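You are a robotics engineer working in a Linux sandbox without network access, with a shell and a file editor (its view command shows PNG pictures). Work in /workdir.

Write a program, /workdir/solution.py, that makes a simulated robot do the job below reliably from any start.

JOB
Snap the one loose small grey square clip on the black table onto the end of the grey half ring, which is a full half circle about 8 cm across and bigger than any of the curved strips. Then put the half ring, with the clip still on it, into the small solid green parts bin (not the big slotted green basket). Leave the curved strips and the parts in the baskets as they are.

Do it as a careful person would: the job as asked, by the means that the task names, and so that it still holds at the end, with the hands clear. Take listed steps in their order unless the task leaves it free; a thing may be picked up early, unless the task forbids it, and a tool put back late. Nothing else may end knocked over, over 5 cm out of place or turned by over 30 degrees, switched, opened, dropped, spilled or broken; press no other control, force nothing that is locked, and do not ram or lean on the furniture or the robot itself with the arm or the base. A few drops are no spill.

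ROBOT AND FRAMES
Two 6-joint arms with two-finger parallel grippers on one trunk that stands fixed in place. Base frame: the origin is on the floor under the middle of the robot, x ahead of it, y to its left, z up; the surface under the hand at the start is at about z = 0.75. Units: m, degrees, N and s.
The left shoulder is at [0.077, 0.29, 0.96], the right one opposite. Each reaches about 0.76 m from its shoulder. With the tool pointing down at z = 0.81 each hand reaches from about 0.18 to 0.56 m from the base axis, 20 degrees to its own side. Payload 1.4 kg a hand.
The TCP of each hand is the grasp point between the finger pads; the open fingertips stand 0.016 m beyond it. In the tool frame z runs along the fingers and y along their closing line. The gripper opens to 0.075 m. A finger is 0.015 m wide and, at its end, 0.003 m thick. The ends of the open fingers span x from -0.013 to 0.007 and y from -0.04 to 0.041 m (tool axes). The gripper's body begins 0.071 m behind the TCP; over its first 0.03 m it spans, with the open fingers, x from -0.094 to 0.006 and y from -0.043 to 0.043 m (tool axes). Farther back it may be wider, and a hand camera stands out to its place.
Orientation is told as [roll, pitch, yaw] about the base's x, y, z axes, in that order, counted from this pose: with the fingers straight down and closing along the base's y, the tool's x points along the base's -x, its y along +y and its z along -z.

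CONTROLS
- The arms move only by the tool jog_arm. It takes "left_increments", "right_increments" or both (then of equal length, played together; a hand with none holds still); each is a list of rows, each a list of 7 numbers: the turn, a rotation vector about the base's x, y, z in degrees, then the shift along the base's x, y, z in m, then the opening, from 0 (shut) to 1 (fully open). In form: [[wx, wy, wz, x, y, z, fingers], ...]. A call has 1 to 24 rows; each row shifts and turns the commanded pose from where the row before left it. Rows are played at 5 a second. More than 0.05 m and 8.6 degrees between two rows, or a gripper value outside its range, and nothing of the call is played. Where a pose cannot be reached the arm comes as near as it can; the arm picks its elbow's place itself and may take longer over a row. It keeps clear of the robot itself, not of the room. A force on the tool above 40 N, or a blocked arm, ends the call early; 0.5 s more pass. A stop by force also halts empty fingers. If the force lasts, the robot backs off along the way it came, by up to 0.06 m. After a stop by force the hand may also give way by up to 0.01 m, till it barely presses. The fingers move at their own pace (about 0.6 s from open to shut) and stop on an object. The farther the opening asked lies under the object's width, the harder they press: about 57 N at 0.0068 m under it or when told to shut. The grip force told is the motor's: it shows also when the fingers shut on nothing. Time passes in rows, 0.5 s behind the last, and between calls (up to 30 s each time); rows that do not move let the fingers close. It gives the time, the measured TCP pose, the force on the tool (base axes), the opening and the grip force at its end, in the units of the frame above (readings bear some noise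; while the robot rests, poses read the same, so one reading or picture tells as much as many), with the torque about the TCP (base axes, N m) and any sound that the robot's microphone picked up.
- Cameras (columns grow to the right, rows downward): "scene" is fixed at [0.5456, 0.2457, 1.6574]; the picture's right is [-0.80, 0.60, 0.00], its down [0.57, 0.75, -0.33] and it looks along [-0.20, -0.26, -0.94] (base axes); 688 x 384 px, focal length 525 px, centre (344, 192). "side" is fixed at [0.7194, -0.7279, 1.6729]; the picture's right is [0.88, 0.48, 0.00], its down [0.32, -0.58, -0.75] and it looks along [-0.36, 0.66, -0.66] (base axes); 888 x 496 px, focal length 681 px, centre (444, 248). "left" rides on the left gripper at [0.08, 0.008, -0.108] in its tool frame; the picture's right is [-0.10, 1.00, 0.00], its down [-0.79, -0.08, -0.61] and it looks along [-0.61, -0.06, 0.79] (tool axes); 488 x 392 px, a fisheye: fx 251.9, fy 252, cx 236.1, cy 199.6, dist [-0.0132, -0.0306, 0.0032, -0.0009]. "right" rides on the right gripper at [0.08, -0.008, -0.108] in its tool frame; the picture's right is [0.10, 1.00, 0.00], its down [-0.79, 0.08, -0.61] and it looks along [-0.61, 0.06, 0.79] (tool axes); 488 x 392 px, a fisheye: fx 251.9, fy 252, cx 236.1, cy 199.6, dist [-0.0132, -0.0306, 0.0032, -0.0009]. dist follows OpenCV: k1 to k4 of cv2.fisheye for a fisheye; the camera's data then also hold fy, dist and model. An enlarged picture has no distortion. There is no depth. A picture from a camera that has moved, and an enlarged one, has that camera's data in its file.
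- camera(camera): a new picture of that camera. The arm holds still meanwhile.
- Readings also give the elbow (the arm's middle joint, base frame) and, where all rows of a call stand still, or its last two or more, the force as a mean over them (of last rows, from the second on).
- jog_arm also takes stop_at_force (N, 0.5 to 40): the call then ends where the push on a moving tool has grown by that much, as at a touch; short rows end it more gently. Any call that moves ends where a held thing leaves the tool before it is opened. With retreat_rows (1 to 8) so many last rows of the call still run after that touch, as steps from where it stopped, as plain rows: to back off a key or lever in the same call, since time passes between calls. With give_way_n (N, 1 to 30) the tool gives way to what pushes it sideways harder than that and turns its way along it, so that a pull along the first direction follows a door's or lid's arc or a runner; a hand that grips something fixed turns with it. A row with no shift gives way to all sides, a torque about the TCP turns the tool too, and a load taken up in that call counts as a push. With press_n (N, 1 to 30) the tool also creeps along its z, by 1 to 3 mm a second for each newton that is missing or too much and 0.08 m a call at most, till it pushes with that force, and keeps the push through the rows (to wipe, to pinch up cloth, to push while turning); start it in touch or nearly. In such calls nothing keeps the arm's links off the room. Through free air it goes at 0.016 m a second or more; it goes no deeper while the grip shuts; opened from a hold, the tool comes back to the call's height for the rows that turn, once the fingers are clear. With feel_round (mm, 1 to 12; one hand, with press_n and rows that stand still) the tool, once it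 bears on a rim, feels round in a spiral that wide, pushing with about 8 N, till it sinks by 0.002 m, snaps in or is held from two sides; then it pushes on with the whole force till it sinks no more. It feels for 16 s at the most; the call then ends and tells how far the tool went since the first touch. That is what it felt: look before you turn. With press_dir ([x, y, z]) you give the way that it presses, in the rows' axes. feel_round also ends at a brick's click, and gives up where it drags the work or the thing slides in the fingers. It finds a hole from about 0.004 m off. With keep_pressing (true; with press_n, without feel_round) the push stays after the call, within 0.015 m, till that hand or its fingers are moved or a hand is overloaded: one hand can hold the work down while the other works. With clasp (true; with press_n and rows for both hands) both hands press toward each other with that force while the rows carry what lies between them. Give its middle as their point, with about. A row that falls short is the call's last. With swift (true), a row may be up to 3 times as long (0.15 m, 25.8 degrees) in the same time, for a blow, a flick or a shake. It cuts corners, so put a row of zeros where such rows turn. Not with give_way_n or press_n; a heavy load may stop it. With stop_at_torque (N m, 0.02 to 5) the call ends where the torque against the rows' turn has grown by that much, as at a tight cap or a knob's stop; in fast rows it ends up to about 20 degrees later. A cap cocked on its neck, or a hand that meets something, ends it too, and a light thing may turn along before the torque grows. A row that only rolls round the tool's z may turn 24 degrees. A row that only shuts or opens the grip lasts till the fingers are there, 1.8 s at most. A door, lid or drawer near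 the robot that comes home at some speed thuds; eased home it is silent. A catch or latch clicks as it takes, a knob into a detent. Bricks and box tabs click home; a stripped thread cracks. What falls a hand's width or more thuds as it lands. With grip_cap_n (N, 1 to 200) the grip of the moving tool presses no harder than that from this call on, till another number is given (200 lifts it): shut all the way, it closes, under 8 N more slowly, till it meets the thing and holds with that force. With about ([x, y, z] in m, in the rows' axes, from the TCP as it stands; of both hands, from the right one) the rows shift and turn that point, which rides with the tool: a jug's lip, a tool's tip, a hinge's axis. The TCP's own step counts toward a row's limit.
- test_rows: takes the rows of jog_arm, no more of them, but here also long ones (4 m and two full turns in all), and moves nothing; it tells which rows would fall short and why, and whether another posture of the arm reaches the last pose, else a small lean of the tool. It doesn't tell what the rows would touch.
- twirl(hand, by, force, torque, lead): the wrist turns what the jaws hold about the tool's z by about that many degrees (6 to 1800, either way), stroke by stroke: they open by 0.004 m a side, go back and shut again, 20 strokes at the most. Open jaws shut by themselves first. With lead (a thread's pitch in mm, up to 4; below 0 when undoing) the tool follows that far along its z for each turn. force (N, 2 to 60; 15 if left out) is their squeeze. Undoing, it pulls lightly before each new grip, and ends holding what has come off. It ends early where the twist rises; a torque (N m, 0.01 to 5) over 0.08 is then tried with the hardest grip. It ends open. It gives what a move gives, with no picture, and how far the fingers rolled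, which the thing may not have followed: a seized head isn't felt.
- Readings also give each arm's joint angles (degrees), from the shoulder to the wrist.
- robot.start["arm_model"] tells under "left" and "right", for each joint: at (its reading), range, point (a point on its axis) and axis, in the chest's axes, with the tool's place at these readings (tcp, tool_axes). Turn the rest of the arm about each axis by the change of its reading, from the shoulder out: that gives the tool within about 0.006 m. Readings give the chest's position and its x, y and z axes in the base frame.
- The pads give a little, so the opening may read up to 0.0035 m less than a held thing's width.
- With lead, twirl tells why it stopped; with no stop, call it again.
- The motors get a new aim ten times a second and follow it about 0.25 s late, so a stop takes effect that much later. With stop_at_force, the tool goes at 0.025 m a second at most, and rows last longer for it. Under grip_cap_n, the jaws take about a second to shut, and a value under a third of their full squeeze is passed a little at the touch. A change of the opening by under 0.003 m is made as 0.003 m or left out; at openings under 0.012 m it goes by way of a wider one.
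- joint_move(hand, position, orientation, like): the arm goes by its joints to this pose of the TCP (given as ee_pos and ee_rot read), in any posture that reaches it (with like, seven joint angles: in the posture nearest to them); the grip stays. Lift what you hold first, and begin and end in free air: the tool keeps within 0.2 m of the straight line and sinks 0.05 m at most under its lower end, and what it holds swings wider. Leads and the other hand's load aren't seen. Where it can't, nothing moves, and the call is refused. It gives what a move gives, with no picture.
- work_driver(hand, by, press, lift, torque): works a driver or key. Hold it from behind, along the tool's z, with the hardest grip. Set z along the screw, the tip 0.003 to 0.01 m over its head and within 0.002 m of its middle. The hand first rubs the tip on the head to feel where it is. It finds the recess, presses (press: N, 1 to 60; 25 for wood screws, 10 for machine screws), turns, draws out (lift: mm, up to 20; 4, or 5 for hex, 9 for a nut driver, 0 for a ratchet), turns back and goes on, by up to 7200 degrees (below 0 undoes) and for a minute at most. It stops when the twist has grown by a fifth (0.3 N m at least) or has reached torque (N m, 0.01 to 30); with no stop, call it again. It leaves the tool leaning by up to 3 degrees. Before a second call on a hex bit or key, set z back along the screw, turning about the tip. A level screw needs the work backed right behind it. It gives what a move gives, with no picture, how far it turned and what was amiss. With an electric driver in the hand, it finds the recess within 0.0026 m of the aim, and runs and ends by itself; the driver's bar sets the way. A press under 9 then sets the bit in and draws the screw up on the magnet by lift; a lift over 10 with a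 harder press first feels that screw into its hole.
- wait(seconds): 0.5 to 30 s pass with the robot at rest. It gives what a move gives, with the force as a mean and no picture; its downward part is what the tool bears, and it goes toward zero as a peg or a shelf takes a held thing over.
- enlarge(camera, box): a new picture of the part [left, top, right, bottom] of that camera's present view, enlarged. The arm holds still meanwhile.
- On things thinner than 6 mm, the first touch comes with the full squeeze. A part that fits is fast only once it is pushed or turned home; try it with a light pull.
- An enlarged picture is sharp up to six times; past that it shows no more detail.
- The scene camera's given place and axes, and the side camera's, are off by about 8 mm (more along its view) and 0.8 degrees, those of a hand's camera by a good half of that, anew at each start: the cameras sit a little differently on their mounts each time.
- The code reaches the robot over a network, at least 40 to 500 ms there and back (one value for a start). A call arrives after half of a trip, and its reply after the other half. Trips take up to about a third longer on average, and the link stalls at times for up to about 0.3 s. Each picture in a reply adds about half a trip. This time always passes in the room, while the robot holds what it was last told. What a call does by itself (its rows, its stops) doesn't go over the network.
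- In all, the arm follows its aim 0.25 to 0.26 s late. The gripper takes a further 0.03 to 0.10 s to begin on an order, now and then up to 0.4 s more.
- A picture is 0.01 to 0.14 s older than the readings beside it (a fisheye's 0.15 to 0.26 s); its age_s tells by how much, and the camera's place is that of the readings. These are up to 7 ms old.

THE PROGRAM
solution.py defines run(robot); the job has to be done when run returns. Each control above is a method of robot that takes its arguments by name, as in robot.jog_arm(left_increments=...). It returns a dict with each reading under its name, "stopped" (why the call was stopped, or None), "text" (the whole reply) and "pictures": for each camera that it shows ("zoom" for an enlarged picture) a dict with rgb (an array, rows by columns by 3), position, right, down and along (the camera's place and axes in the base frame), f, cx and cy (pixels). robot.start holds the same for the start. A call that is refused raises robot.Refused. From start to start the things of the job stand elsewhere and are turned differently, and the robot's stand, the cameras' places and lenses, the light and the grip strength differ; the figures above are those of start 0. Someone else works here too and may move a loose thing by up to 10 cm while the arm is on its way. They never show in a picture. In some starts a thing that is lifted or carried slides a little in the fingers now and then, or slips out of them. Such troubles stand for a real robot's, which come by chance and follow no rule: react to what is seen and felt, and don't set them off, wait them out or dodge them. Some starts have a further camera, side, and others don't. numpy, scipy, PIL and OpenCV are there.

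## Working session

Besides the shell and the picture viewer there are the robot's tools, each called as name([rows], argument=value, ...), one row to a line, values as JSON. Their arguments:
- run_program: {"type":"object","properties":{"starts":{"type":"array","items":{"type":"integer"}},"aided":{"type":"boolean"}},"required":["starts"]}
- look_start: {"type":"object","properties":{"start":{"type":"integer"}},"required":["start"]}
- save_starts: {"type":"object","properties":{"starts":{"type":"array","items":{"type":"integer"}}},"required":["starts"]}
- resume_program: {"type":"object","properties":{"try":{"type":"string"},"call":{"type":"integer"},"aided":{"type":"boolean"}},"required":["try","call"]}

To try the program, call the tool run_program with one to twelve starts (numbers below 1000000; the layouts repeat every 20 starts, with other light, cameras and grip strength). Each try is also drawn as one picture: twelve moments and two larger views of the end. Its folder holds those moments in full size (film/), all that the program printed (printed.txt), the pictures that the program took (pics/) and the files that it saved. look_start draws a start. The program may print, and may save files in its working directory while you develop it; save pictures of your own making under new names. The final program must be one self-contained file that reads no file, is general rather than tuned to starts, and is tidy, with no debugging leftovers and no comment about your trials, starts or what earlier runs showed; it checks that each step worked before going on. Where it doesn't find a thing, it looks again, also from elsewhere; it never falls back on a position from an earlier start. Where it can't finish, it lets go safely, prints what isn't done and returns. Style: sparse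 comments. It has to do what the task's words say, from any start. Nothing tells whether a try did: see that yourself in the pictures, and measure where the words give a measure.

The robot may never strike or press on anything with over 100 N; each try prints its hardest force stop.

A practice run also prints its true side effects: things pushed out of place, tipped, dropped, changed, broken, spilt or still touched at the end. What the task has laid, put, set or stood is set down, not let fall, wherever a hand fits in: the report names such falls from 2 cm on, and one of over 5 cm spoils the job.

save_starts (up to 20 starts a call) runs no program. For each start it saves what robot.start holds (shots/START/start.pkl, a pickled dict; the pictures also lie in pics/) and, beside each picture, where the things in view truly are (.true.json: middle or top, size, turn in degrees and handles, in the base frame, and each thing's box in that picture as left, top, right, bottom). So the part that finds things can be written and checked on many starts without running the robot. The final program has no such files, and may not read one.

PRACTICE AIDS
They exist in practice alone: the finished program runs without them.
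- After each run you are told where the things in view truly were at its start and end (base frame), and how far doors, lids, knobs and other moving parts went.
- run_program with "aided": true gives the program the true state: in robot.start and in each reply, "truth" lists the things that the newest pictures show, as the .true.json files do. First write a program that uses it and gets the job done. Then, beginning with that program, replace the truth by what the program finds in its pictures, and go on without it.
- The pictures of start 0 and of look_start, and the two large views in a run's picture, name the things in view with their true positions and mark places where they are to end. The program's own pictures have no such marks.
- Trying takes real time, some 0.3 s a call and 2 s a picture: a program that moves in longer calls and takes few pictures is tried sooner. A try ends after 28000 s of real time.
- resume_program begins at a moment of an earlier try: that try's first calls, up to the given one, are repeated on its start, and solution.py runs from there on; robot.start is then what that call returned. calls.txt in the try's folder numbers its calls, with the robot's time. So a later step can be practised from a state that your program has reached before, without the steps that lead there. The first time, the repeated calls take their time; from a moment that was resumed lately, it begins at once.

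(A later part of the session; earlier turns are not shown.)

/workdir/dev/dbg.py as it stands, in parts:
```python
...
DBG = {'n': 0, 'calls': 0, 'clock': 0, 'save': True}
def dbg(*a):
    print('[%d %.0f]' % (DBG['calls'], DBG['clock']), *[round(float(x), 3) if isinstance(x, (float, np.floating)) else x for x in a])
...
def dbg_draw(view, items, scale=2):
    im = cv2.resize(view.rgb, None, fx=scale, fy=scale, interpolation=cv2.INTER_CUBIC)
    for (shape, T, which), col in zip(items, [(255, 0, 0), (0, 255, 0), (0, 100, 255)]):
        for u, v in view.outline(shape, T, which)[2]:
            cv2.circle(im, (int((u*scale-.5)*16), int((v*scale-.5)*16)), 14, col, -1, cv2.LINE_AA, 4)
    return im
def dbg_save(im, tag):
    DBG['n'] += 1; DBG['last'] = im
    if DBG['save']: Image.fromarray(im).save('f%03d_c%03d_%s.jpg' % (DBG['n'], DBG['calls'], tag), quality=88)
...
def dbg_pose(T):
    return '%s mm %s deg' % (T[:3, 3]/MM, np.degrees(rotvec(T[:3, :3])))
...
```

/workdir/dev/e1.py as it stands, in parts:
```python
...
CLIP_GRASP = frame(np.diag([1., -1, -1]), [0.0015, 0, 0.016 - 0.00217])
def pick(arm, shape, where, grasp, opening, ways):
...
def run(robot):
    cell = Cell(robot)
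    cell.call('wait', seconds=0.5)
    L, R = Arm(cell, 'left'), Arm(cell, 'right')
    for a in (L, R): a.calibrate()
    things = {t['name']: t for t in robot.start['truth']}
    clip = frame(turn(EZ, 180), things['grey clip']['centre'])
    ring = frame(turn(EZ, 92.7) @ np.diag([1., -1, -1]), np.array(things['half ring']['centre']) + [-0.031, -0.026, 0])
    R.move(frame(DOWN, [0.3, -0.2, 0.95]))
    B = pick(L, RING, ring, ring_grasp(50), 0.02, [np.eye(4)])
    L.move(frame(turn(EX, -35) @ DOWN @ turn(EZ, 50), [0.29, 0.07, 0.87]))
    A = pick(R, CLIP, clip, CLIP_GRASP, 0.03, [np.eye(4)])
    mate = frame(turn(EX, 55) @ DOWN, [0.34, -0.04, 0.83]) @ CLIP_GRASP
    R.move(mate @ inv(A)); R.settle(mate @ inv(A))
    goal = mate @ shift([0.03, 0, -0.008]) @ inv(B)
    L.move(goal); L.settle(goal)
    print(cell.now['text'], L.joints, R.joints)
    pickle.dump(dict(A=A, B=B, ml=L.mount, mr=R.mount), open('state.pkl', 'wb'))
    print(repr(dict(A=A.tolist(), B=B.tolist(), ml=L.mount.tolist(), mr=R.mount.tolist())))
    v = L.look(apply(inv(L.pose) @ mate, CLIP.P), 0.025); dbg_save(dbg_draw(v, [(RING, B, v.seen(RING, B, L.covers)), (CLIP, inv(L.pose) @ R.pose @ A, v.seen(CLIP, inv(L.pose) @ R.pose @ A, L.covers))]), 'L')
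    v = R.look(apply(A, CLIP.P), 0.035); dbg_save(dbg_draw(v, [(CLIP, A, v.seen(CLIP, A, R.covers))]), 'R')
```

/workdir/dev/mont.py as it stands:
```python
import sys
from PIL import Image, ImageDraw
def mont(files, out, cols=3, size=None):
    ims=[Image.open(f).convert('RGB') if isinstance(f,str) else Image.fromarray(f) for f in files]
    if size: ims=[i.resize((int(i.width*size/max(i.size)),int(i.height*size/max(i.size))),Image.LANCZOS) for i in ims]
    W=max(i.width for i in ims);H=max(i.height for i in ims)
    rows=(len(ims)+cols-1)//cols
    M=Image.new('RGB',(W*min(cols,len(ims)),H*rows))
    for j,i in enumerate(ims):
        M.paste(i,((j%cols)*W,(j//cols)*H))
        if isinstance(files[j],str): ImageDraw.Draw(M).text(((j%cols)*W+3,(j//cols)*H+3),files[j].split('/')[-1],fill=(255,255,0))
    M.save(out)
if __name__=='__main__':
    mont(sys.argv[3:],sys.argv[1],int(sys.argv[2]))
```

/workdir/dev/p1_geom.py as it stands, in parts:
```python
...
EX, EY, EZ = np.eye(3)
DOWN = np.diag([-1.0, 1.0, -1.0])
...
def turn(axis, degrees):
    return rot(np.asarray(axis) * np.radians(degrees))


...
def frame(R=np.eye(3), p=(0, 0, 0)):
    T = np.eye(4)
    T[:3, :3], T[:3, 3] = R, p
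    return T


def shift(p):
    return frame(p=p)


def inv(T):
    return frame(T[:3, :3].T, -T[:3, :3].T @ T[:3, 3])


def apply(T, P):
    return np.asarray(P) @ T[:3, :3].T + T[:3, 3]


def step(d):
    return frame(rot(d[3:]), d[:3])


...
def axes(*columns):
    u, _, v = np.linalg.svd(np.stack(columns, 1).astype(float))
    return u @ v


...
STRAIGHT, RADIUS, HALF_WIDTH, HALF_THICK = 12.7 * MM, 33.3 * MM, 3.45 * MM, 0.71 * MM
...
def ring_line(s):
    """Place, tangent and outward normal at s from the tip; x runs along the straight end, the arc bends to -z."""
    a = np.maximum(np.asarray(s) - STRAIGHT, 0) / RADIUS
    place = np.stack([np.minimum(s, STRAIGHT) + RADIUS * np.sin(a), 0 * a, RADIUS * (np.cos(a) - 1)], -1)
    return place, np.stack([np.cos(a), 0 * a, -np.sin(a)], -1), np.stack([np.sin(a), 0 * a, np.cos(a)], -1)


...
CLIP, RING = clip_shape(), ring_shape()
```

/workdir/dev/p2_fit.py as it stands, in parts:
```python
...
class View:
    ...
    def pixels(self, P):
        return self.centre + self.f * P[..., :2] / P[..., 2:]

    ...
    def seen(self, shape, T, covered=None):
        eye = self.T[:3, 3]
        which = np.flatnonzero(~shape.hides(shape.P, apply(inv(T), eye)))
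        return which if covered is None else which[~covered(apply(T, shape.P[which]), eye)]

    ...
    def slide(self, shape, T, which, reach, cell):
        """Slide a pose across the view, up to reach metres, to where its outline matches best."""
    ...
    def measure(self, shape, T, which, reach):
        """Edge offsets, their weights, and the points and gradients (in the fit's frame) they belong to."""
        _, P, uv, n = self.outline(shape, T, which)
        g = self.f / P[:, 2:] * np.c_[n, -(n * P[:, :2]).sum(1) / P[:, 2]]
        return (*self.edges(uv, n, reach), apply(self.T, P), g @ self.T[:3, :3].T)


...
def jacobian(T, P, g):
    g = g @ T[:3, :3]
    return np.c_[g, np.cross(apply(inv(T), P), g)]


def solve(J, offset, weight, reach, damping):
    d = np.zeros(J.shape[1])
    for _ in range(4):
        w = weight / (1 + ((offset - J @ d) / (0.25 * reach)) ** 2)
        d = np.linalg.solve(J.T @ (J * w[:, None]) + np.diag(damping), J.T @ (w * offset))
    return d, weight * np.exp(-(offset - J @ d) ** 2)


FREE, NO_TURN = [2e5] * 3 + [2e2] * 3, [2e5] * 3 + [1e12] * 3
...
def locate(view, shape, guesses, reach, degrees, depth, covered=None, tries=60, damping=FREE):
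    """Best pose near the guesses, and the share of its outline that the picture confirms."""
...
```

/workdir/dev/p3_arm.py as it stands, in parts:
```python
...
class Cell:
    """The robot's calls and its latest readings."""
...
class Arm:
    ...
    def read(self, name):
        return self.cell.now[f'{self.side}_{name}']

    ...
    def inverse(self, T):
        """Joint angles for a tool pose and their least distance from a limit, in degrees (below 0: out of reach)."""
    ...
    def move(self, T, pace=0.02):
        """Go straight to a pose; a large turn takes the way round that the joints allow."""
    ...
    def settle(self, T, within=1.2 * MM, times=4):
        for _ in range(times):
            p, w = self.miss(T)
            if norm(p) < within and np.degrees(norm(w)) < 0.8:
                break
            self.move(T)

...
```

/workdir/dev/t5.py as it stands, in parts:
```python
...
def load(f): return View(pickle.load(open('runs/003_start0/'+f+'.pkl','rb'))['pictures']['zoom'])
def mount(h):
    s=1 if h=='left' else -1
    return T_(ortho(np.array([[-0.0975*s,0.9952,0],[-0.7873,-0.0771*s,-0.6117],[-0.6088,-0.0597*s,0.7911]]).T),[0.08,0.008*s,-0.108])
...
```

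```bash
cd /workdir; cat dev/p1_geom.py dev/dbg.py dev/p2_fit.py dev/p3_arm.py > dev/lib.py; cat > dev/t6.py <<'E'
import sys; sys.path.insert(0,'dev')
from lib import *
class Rb: pass
r=Rb(); r.start=pickle.load(open('shots/0/start.pkl','rb'))
cell=Cell(r); L=Arm(cell,'left')
def ring_grasp(degrees):
    c, t, n = ring_line(STRAIGHT + RADIUS * np.radians(degrees))
    return inv(frame(axes(t, -n, EY), c - EY * (0.016 - HALF_WIDTH)))
ring = frame(turn(EZ, 92.7) @ np.diag([1., -1, -1]), np.array([.402,-.025,.754]) + [-0.031, -0.026, 0])
T=shift(EZ*.09)@ring@inv(ring_grasp(50))
print(T, Rotation.from_matrix(T[:3,:3]@DOWN).as_euler('xyz',degrees=True))
q,m=L.inverse(T); print(np.degrees(q),m)
E
python3 dev/t6.py
```

```text
[[-0.03  0.04  1.    0.36]
 [ 0.64 -0.77  0.05 -0.01]
 [ 0.77  0.64  0.    0.86]
 [ 0.    0.    0.    1.  ]] [ 90.   50.  -87.3]
[  69.29   65.05  119.52  -94.56  161.99 -140.01] -22.009078894274396
```

```bash
cd /workdir; python3 - <<'E'
s=open('dev/e1.py').read()
s=s.replace("turn(EZ, 92.7) @ np.diag([1., -1, -1])","turn(EZ, 92.7) @ turn(EX, -90)")
s=s.replace("    print(cell.now['text'], L.joints, R.joints)\n","    dbg('joints', L.read('joint angles'), R.read('joint angles'))\n")
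s=s.replace("    print(repr(dict(A=A.tolist(), B=B.tolist(), ml=L.mount.tolist(), mr=R.mount.tolist())))\n","")
open('dev/e1.py','w').write(s)
E
cat > dev/build.sh <<'E'
#!/bin/bash
cd /workdir
cat dev/p1_geom.py dev/dbg.py dev/p2_fit.py dev/p3_arm.py > dev/lib.py
cat dev/lib.py "$@" > solution.py
python3 -m py_compile solution.py
E
chmod +x dev/build.sh; dev/build.sh dev/e1.py
```

```text
(no output)
```

run_program(starts=[0], aided=true)

```text
start 0: the program ran to its end; ended at 71 s after 59 calls; force stops 0; side effects: half ring is still touched; clip is still touched; picture: runs/007_start0/film.png
truly, at the start (base frame, m): half ring middle [0.402, -0.025, 0.754], turned -103.0 degrees; green spare bin middle [0.527, 0.166, 0.787], turned -178.0 degrees; grey clip middle [0.377, -0.17, 0.752], turned -90.0 degrees; counter key middle [0.429, -0.29, 0.808], slid to -0.0 (shut 0.0, open 0.006); tally counter middle [0.425, -0.29, 0.773], turned -90.0 degrees; reset knob middle [0.427, -0.319, 0.78], turned to -0.0 degrees (shut 0.0, open 360.0)
truly, at the end (base frame, m): half ring middle [0.283, 0.009, 0.797], turned -93.0 degrees; green spare bin middle [0.527, 0.166, 0.787], turned -178.0 degrees; grey clip middle [0.337, -0.022, 0.824], turned -83.0 degrees; counter key middle [0.429, -0.29, 0.808], slid to -0.0 (shut 0.0, open 0.006); tally counter middle [0.425, -0.29, 0.773], turned -90.0 degrees; reset knob middle [0.427, -0.319, 0.78], turned to -0.0 degrees (shut 0.0, open 360.0); curved strip middle [0.682, 0.041, 0.751], turned -147.0 degrees; small screwdriver middle [0.666, -0.235, 0.757], turned -140.0 degrees; curved strip middle [0.744, 0.004, 0.76], turned 150.0 degrees; short curved strip middle [0.748, -0.028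, 0.751], turned 18.0 degrees; short curved strip middle [0.729, 0.083, 0.754], turned 159.0 degrees; short curved strip middle [0.745, 0.025, 0.756], turned -32.0 degrees; long curved strip middle [0.737, 0.059, 0.767], turned 125.0 degrees; short curved strip middle [0.743, 0.043, 0.756], turned -37.0 degrees; short curved strip middle [0.722, 0.118, 0.756], turned 145.0 degrees; short curved strip middle [0.754, 0.013, 0.761], turned -109.0 degrees
truly, parts that move: counter key slides from 0 (shut) to 6 (open) mm: -0 at the start, -0 to -0 on the way, -0 at the end; reset knob turns from 0 (shut) to 360 (open) degrees: -0 at the start, -0 to -0 on the way, -0 at the end; parts scale tare button slides from 0 (shut) to 2 (open) mm: -0 at the start, -0 to -0 on the way, -0 at the end
[3 3] calibrate left 0.828 [ 1.87  0.32 -1.07]
[5 6] calibrate right 0.808 [-1.67 -3.6   0.68]
[10 16] hover 0.858 [371.71 -56.61 759.31] mm [-70.83 -70.04  67.41] deg 0.244
[15 20] near 0.791 [370.64 -57.32 760.39] mm [-70.7  -69.75  67.11] deg [-4.17 13.77 -1.57] mm [-0.25  0.13  0.59] deg
[20 24] near 0.833 [370.75 -57.25 759.54] mm [-70.53 -69.76  67.1 ] deg [ 0.79 13.36  1.  ] mm [ 0.21 -0.   -0.26] deg
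[21 25] down [ 0.43  2.31 -8.82] mm [-0.54 -0.01  0.  ] deg [-0.6, 0.5, 1.6]
[22 26] down [-0.63 -1.37 -0.57] mm [ 0.66 -0.01  0.1 ] deg [0.3, 1.9, 1.3]
[23 27] down [ 0.32  0.94 -0.03] mm [-0.03 -0.01 -0.1 ] deg [-1.2, 0.8, 1.6]
[24 28] down [-0.04  0.91  0.06] mm [-0.04 -0.01  0.  ] deg [1.7, -1.6, 1.9]
[25 29] down [-0.04  0.91  0.16] mm [-0.13  0.09 -0.1 ] deg [2.7, -3.2, 3.4]
[26 29] at 0.823 [0.66 0.12 0.89] mm [ 0.09  0.13 -0.07] deg
[27 31] grip 0.002 57.3 [1.8, -3.6, 4.0]
[29 33] held 0.824 [ 0.92 -0.57  2.25] mm [-0.25  1.98  0.63] deg 0.002
[34 45] hover 0.84 [ 369.98 -176.01  757.21] mm [  7.13   0.32 178.58] deg 0.392
[38 48] near 0.864 [ 371.7  -175.53  757.44] mm [  7.24   0.37 178.51] deg [ -3.04   0.2  -20.02] mm [ 0.19  0.16 -0.05] deg
[42 51] near 0.863 [ 371.89 -175.45  757.53] mm [  7.3    0.51 178.58] deg [ -0.19  -0.31 -11.11] mm [ 0.08 -0.28  0.01] deg
[43 53] down [ 1.53 -0.85 -6.5 ] mm [0.12 0.22 0.01] deg [-0.6, -0.1, 2.1]
[44 53] down [ 1.07 -0.62 -2.02] mm [0.12 0.32 0.01] deg [-0.5, -0.6, 2.1]
[45 54] down [0.19 0.02 1.51] mm [0.12 0.02 0.01] deg [1.0, 0.6, 1.0]
[46 55] down [-0.02  0.02  1.6 ] mm [0.12 0.02 0.01] deg [-1.0, -0.6, 0.4]
[47 56] down [-0.01  0.12  1.6 ] mm [0.12 0.02 0.01] deg [-0.9, 0.3, 1.4]
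[48 56] at 0.872 [-0.83 -0.72  0.84] mm [-0.06  0.04  0.09] deg
[49 58] grip 0.013 56.9 [1.8, 0.5, 1.1]
[51 60] held 0.714 [-0.18  0.16  1.01] mm [ 0.13 -0.14 -0.07] deg 0.013
[57 70] joints [44.3, 21.2, 0.0, 123.4, 9.5, 65.3, 2.0] [21.0, 30.8, 0.0, 124.3, -2.6, 40.0, 34.3]
```

```bash
cd /workdir; ls runs/007_start0/*.jpg; python3 dev/mont.py /tmp/m.png 2 runs/007_start0/f013* runs/007_start0/f014* runs/007_start0/f007* runs/007_start0/f012*
```

```text
runs/007_start0/f001_c003_other.jpg
runs/007_start0/f002_c005_other.jpg
runs/007_start0/f003_c010_ring.jpg
runs/007_start0/f004_c015_ring.jpg
runs/007_start0/f005_c020_ring.jpg
runs/007_start0/f006_c026_ring.jpg
runs/007_start0/f007_c029_ring.jpg
runs/007_start0/f008_c034_clip.jpg
runs/007_start0/f009_c038_clip.jpg
runs/007_start0/f010_c042_clip.jpg
runs/007_start0/f011_c048_clip.jpg
runs/007_start0/f012_c051_clip.jpg
runs/007_start0/f013_c058_L.jpg
runs/007_start0/f014_c059_R.jpg
```

View /tmp/m.png

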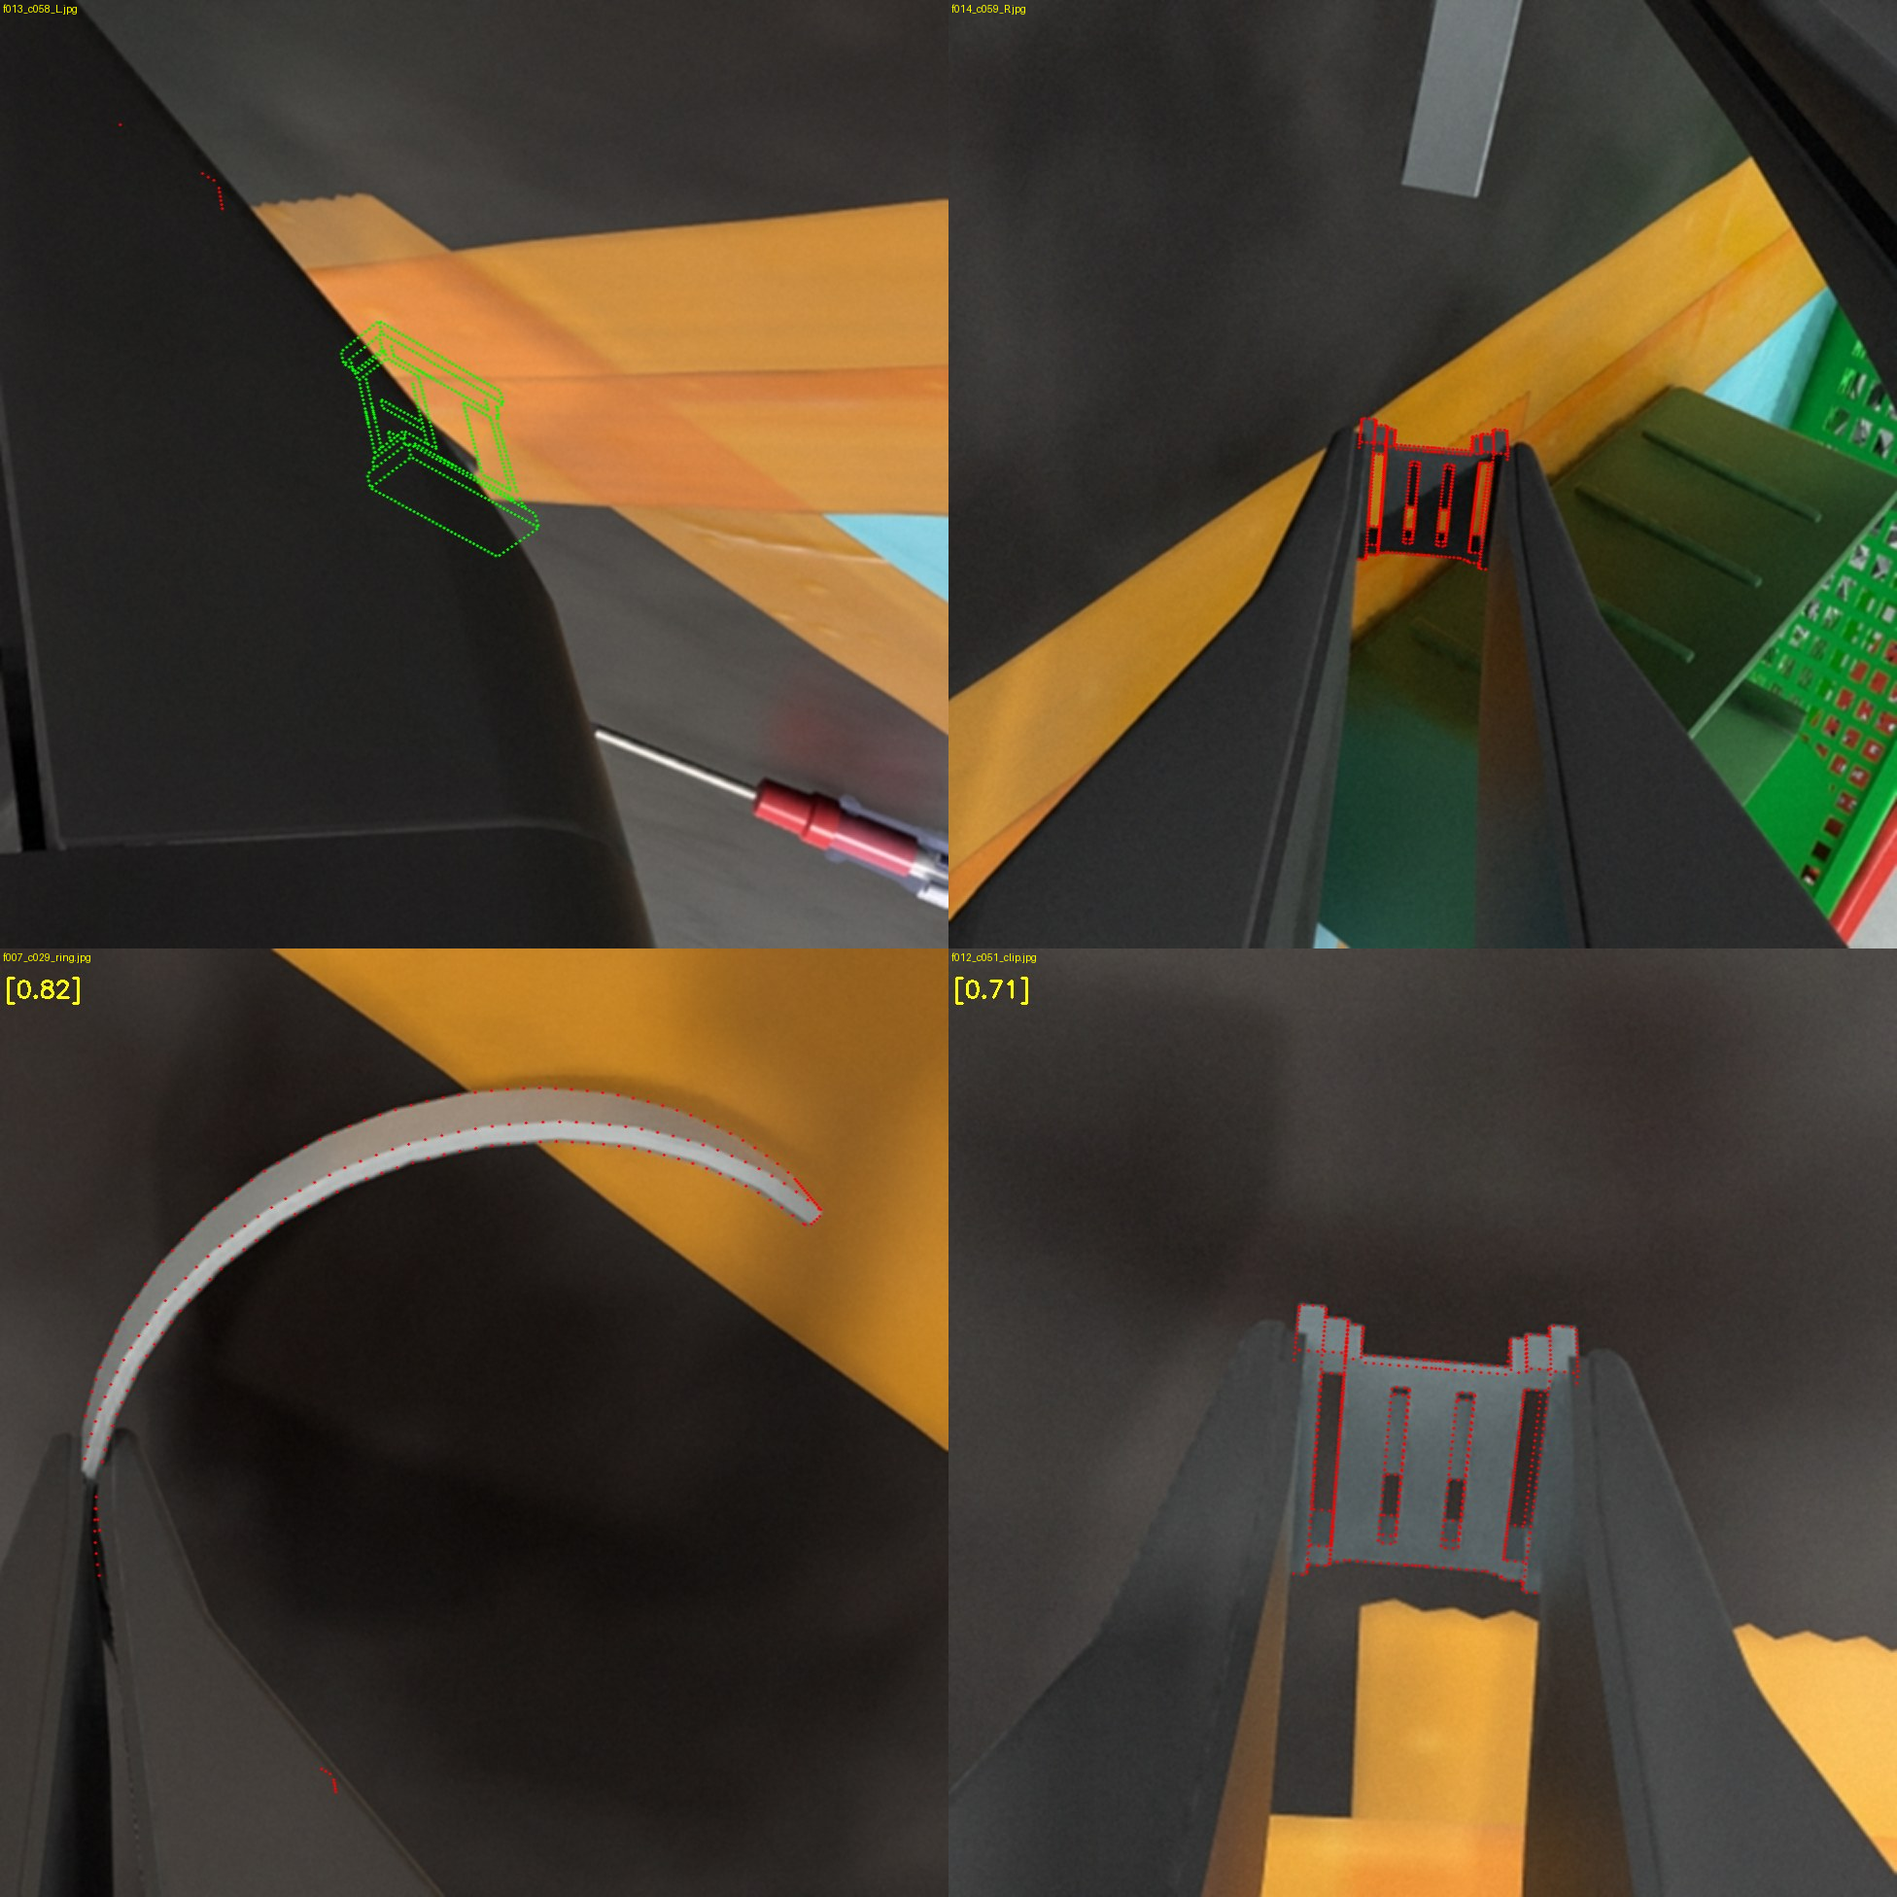

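```bash
cd /workdir; cat > dev/p4_pair.py <<'E'


# ---------------------------------------------------------------- both parts in the hands

class Pair:
    """Tracks the ring's tip in the clip's frame with both hand cameras."""

    def __init__(self, ring_arm, clip_arm):
        self.ring_arm, self.clip_arm = ring_arm, clip_arm
        self.fix = np.eye(4)

    def read(self):
        return inv(self.clip_arm.pose) @ self.ring_arm.pose

    @property
    def tip(self):
        return inv(self.clip_arm.holds) @ self.fix @ self.read() @ self.ring_arm.holds

    def hand_for(self, tip):
        """The ring hand's pose that brings the tip there."""
        return self.clip_arm.pose @ inv(self.fix) @ self.clip_arm.holds @ tip @ inv(self.ring_arm.holds)

    def views(self, margin):
        A, B, X = self.clip_arm.holds, self.ring_arm.holds, self.tip
        end = ring_line(np.array([0, 0.016]))[0]
        return (self.clip_arm.look(np.vstack([apply(A, CLIP.P), apply(A @ X, end)]), margin),
                self.ring_arm.look(np.vstack([apply(B, RING.P), apply(B @ inv(X), CLIP.P)]), margin))

    def cover(self, clip, ring, other):
        """What covers a part in a view where clip and ring have these poses."""
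        parts = [(self.clip_arm.covers, clip @ inv(self.clip_arm.holds)),
                 (self.ring_arm.covers, ring @ inv(self.ring_arm.holds)),
                 (other.hides, clip if other is CLIP else ring)]
        return lambda P, eye: np.any([f(apply(inv(T), P), apply(inv(T), eye)) for f, T in parts], 0)

    def sightings(self, views, A, X, B):
        return [(view, shape, T, view.seen(shape, T, self.cover(clip, ring, other)))
                for view, clip, ring in ((views[0], A, A @ X), (views[1], B @ inv(X), B))
                for shape, T, other in ((CLIP, clip, RING), (RING, ring, CLIP))]

    def refine(self, views, A, X, B, reaches):
        which = [s[3] for s in self.sightings(views, A, X, B)]
        for reach in reaches:
            found = [view.measure(shape, T, w, reach) for view, shape, T, w in
                     zip(np.repeat(views, 2), (CLIP, RING) * 2, (A, A @ X, B @ inv(X), B), which)]
            links = [(A, None, None), (A, A @ X, None), (None, B, B), (None, None, B)]
            J = np.vstack([np.hstack([np.zeros((len(P), 6)) if T is None else jacobian(T, P, g) for T in link])
                           for link, (_, _, P, g) in zip(links, found)])
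            ends = np.cumsum([len(f[0]) for f in found])
            J[ends[1]:ends[2], 6:12] *= -1
            d, good = solve(J, np.concatenate([f[0] for f in found]), np.concatenate([f[1] for f in found]),
                            reach, FREE * 3)
            A, X, B = A @ step(d[:6]), X @ step(d[6:12]), B @ step(d[12:])
        return np.array([g.sum() / max(len(g), 30) for g in np.split(good, ends[:-1])]), A, X, B

    def keep(self, views, scores, A, X, B):
        self.clip_arm.holds, self.ring_arm.holds = A, B
        self.fix = A @ X @ inv(B) @ inv(self.read())
        dbg_pair(self, views, scores, A, X, B)  # dbg

    def find(self):
        """First sighting, when the arms' readings may be far off."""
        views = self.views(0.018)
        A, X, B = self.clip_arm.holds, self.tip, self.ring_arm.holds
        A = locate(views[0], CLIP, [A], 0.003, 3, 0.002, self.clip_arm.covers, 12)[1]
        B = locate(views[1], RING, [B], 0.003, 3, 0.002, self.ring_arm.covers, 12)[1]
        clip = locate(views[1], CLIP, [B @ inv(X)], 0.025, 9, 0.015, self.cover(B @ inv(X), B, RING), 120)[1]
        X = inv(clip) @ B
        return self.track(views, A, X, B, 0.008)

    def track(self, views, A, X, B, reach):
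        found = [self.refine(views, A, X, B, (5, 4, 3, 2, 2))]
        rows, sums = 1e-3 * np.eye(3), np.zeros(3)
        for (view, shape, T, which), sign in zip(self.sightings(views, A, X, B)[1:3], (1, -1)):
            ring = A @ X if sign > 0 else B
            moved = view.slide(shape, T, which, reach, 2)[1]
            ray = apply(inv(ring), view.T[:3, 3])
            across = np.eye(3) - np.outer(ray, ray) / (ray @ ray)
            rows, sums = rows + across, sums + sign * across @ ring[:3, :3].T @ (moved - T)[:3, 3]
        found.append(self.refine(views, A, X @ shift(np.linalg.solve(rows, sums)), B, (6, 5, 4, 3, 2, 2)))
        best = max(found, key=lambda f: f[0].sum())
        best = self.refine(views, *best[1:], (3, 2, 2))
        self.keep(views, *best)
        return best[0]

    def look(self):
        return self.track(self.views(0.005), self.clip_arm.holds, self.tip, self.ring_arm.holds, 0.004)
E
cat >> dev/dbg.py <<'E'
def dbg_pair(pair, views, scores, A, X, B):
    s = pair.sightings(views, A, X, B)
    ims = [dbg_draw(views[k], [x[1:] for x in s[2*k:2*k+2]]) for k in (0, 1)]
    uv = views[1].pixels(apply(inv(views[1].T) @ B @ inv(X), np.zeros(3))) * 2
    u, v = np.clip(uv.astype(int), 160, 976 - 160)
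    raw = cv2.resize(views[1].rgb, None, fx=2, fy=2, interpolation=cv2.INTER_CUBIC)
    side = np.vstack([cv2.resize(i[v-160:v+160, u-160:u+160], (488, 488)) for i in (ims[1], raw)])
    dbg_save(np.hstack([ims[0], side]), 'pair')
    dbg('pair', scores, 'X', dbg_pose(X))
def dbg_state(L, R, pair=None):
    pickle.dump(dict(A=R.holds, B=L.holds, ml=L.mount, mr=R.mount, fix=pair.fix if pair else None), open('state%d.pkl' % DBG['calls'], 'wb'))
def dbg_load(robot, path):
    cell = Cell(robot); s = pickle.load(open('/workdir/runs/' + path, 'rb'))
    cell.lenses = pickle.load(open('/workdir/runs/' + os.path.dirname(path) + '/lenses.pkl', 'rb'))
    L, R = Arm.__new__(Arm), Arm.__new__(Arm)
    for a, side in ((L, 'left'), (R, 'right')):
        a.__init__(cell, side); a.grip = 0.0
    L.mount, R.mount, R.holds, L.holds = s['ml'], s['mr'], s['A'], s['B']
    pair = Pair(L, R)
    if s['fix'] is not None: pair.fix = s['fix']
    pickle.dump(cell.lenses, open('lenses.pkl', 'wb'))
    return cell, L, R, pair
E
sed -i 's#dev/p3_arm.py > dev/lib.py#dev/p3_arm.py dev/p4_pair.py > dev/lib.py#' dev/build.sh
python3 - <<'E'
s=open('/workdir/dev/e1.py').read()
i=s.index("    B = pick(L")
s=s[:i]+'''    pickle.dump(cell.lenses, open('lenses.pkl', 'wb'))
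    L.holds = pick(L, RING, ring, ring_grasp(65), 0.02, [np.eye(4)])
    L.move(frame(turn(EX, -35) @ DOWN @ turn(EZ, 65), [0.29, 0.07, 0.87]))
    R.holds = pick(R, CLIP, clip, CLIP_GRASP, 0.03, [np.eye(4)])
    mate = frame(turn(EX, 55) @ DOWN, [0.34, -0.04, 0.83]) @ CLIP_GRASP
    R.move(mate @ inv(R.holds)); R.settle(mate @ inv(R.holds))
    pair = Pair(L, R)
    goal = pair.hand_for(shift([0.03, 0, 0.008]))
    L.move(goal); L.settle(goal)
    dbg('joints', L.read('joint angles'), R.read('joint angles'))
    dbg_state(L, R)
    dbg('read', dbg_pose(pair.tip))
    pair.find()
    for x in (0.018, 0.012):
        L.settle(pair.hand_for(shift([x, 0, -0.002])))
        dbg('read', dbg_pose(pair.tip))
        pair.look()
    dbg_state(L, R, pair)
'''
open('/workdir/dev/e1.py','w').write(s)
E
dev/build.sh dev/e1.py
```

```text
(no output)
```

run_program(starts=[0], aided=true)

```text
start 0: the program ran to its end; ended at 79 s after 69 calls; force stops 0; side effects: half ring is still touched; clip is still touched; picture: runs/008_start0/film.png
truly, at the start (base frame, m): half ring middle [0.402, -0.025, 0.754], turned -103.0 degrees; green spare bin middle [0.527, 0.166, 0.787], turned -178.0 degrees; grey clip middle [0.377, -0.17, 0.752], turned -90.0 degrees; counter key middle [0.429, -0.29, 0.808], slid to -0.0 (shut 0.0, open 0.006); tally counter middle [0.425, -0.29, 0.773], turned -90.0 degrees; reset knob middle [0.427, -0.319, 0.78], turned to -0.0 degrees (shut 0.0, open 360.0)
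truly, at the end (base frame, m): half ring middle [0.302, 0.025, 0.806], turned -94.0 degrees; green spare bin middle [0.527, 0.166, 0.787], turned -178.0 degrees; grey clip middle [0.337, -0.021, 0.823], turned -82.0 degrees; counter key middle [0.429, -0.29, 0.808], slid to -0.0 (shut 0.0, open 0.006); tally counter middle [0.425, -0.29, 0.773], turned -90.0 degrees; reset knob middle [0.427, -0.319, 0.78], turned to -0.0 degrees (shut 0.0, open 360.0); curved strip middle [0.682, 0.041, 0.751], turned -147.0 degrees; small screwdriver middle [0.666, -0.235, 0.757], turned -140.0 degrees; curved strip middle [0.744, 0.004, 0.76], turned 150.0 degrees; short curved strip middle [0.748, -0.028, 0.751], turned 18.0 degrees; short curved strip middle [0.729, 0.083, 0.754], turned 159.0 degrees; long curved strip middle [0.737, 0.059, 0.767], turned 125.0 degrees; short curved strip middle [0.745, 0.025, 0.756], turned -32.0 degrees; short curved strip middle [0.743, 0.043, 0.756], turned -37.0 degrees; short curved strip middle [0.722, 0.118, 0.756], turned 145.0 degrees; short curved strip middle [0.754, 0.013, 0.761], turned -109.0 degrees
truly, parts that move: counter key slides from 0 (shut) to 6 (open) mm: -0 at the start, -0 to -0 on the way, -0 at the end; reset knob turns from 0 (shut) to 360 (open) degrees: -0 at the start, -0 to -0 on the way, -0 at the end; parts scale tare button slides from 0 (shut) to 2 (open) mm: -0 at the start, -0 to -0 on the way, -0 at the end
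[3 3] calibrate left 0.828 [ 1.87  0.32 -1.07]
[5 6] calibrate right 0.808 [-1.67 -3.6   0.68]
[10 17] hover 0.866 [371.69 -55.42 758.72] mm [-70.54 -70.26  67.39] deg 0.264
[14 20] near 0.763 [370.   -57.29 759.02] mm [-70.57 -69.76  66.94] deg [-1.98 18.49  2.55] mm [0.35 0.51 0.06] deg
[19 23] near 0.769 [369.68 -57.45 759.11] mm [-70.42 -69.52  67.09] deg [ 0.61 10.28  0.93] mm [ 0.23 -0.07  0.01] deg
[20 25] down [ 0.69  2.56 -9.86] mm [-0.48  0.31  0.07] deg [-0.7, 0.6, 0.8]
[21 26] down [ 0.09  1.38 -4.68] mm [-0.28 -0.09  0.07] deg [0.2, -0.7, 2.2]
[22 27] down [-0.74 -0.77  0.31] mm [ 0.22 -0.19  0.07] deg [-4.1, 5.4, 3.9]
[23 28] down [-0.46 -0.65  0.21] mm [ 0.12 -0.19 -0.03] deg [-1.0, 0.2, 3.9]
[24 28] down [-0.77 -0.46  0.41] mm [ 0.32  0.11 -0.04] deg [-6.8, 6.5, 4.9]
[25 28] at 0.813 [ 0.12  0.15 -0.97] mm [-0.11 -0.04  0.18] deg
[26 31] grip 0.003 56.7 [-2.8, 2.4, 4.6]
[28 32] held 0.768 [ 2.08 -0.41  2.34] mm [-0.51  3.14  0.73] deg 0.003
[33 44] hover 0.851 [ 369.99 -176.14  756.99] mm [  7.21   0.52 178.6 ] deg 0.362
[37 47] near 0.872 [ 370.97 -175.85  757.88] mm [  7.5    0.19 178.48] deg [ -2.94  -1.05 -18.58] mm [-0.23  0.29 -0.17] deg
[40 50] near 0.86 [ 372.22 -175.44  757.17] mm [  7.34   0.44 178.52] deg [ -1.28  -0.15 -11.31] mm [ 0.24 -0.01  0.05] deg
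[41 51] down [ 0.37  0.89 -7.17] mm [-0.23 -0.21 -0.05] deg [0.8, 0.1, 2.3]
[42 52] down [ 1.83  0.57 -1.93] mm [-0.02  0.19 -0.15] deg [-6.7, -2.0, 2.1]
[43 53] down [0.25 0.12 1.35] mm [0.06 0.09 0.05] deg [0.3, 0.0, 0.8]
[44 54] down [0.25 0.02 1.35] mm [-0.04  0.09  0.05] deg [2.0, 0.6, 1.0]
[45 55] down [ 0.23 -0.18  1.45] mm [-0.04  0.09  0.05] deg [-0.2, 0.5, 1.0]
[46 55] at 0.864 [-1.03 -0.53  1.23] mm [0.05 0.21 0.11] deg
[47 57] grip 0.013 57.3 [-3.4, -0.8, 1.8]
[49 59] held 0.698 [-1.22  0.16  0.99] mm [ 0.11  0.3  -0.09] deg 0.013
[56 70] joints [47.0, 19.8, 0.0, 123.2, 9.9, 66.6, -9.5] [21.2, 30.7, 0.0, 124.5, -2.8, 40.0, 34.0]
[56 70] read [27.21  0.07  7.86] mm [-0.13 -0.1   0.3 ] deg
[58 70] pair [0.67 0.03 0.4  0.77] X [19.86 12.67 14.91] mm [ 7.55 -8.28  3.07] deg
[61 74] read [18.32  0.32 -2.34] mm [-0.19  0.    0.06] deg
[63 74] pair [0.67 0.04 0.41 0.81] X [19.56 -1.47 -0.06] mm [ 1.01 -1.62 -2.48] deg
[67 78] read [12.8   1.68 -3.57] mm [-0.15  0.15 -0.03] deg
[69 78] pair [0.66 0.12 0.48 0.82] X [13.01 -0.28 -6.56] mm [-3.48  1.88 -3.23] deg
```

```bash
cd /workdir; ls runs/008_start0/*pair*; cat dev/mont.py; python3 dev/mont.py /tmp/m.png 1 runs/008_start0/*c058_pair* runs/008_start0/*c069_pair*
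```

```text
runs/008_start0/f016_c058_pair.jpg
runs/008_start0/f017_c063_pair.jpg
runs/008_start0/f018_c069_pair.jpg
import sys
from PIL import Image, ImageDraw
def mont(files, out, cols=3, size=None):
    ims=[Image.open(f).convert('RGB') if isinstance(f,str) else Image.fromarray(f) for f in files]
    if size: ims=[i.resize((int(i.width*size/max(i.size)),int(i.height*size/max(i.size))),Image.LANCZOS) for i in ims]
    W=max(i.width for i in ims);H=max(i.height for i in ims)
    rows=(len(ims)+cols-1)//cols
    M=Image.new('RGB',(W*min(cols,len(ims)),H*rows))
    for j,i in enumerate(ims):
        M.paste(i,((j%cols)*W,(j//cols)*H))
        if isinstance(files[j],str): ImageDraw.Draw(M).text(((j%cols)*W+3,(j//cols)*H+3),files[j].split('/')[-1],fill=(255,255,0))
    M.save(out)
if __name__=='__main__':
    mont(sys.argv[3:],sys.argv[1],int(sys.argv[2]))
```

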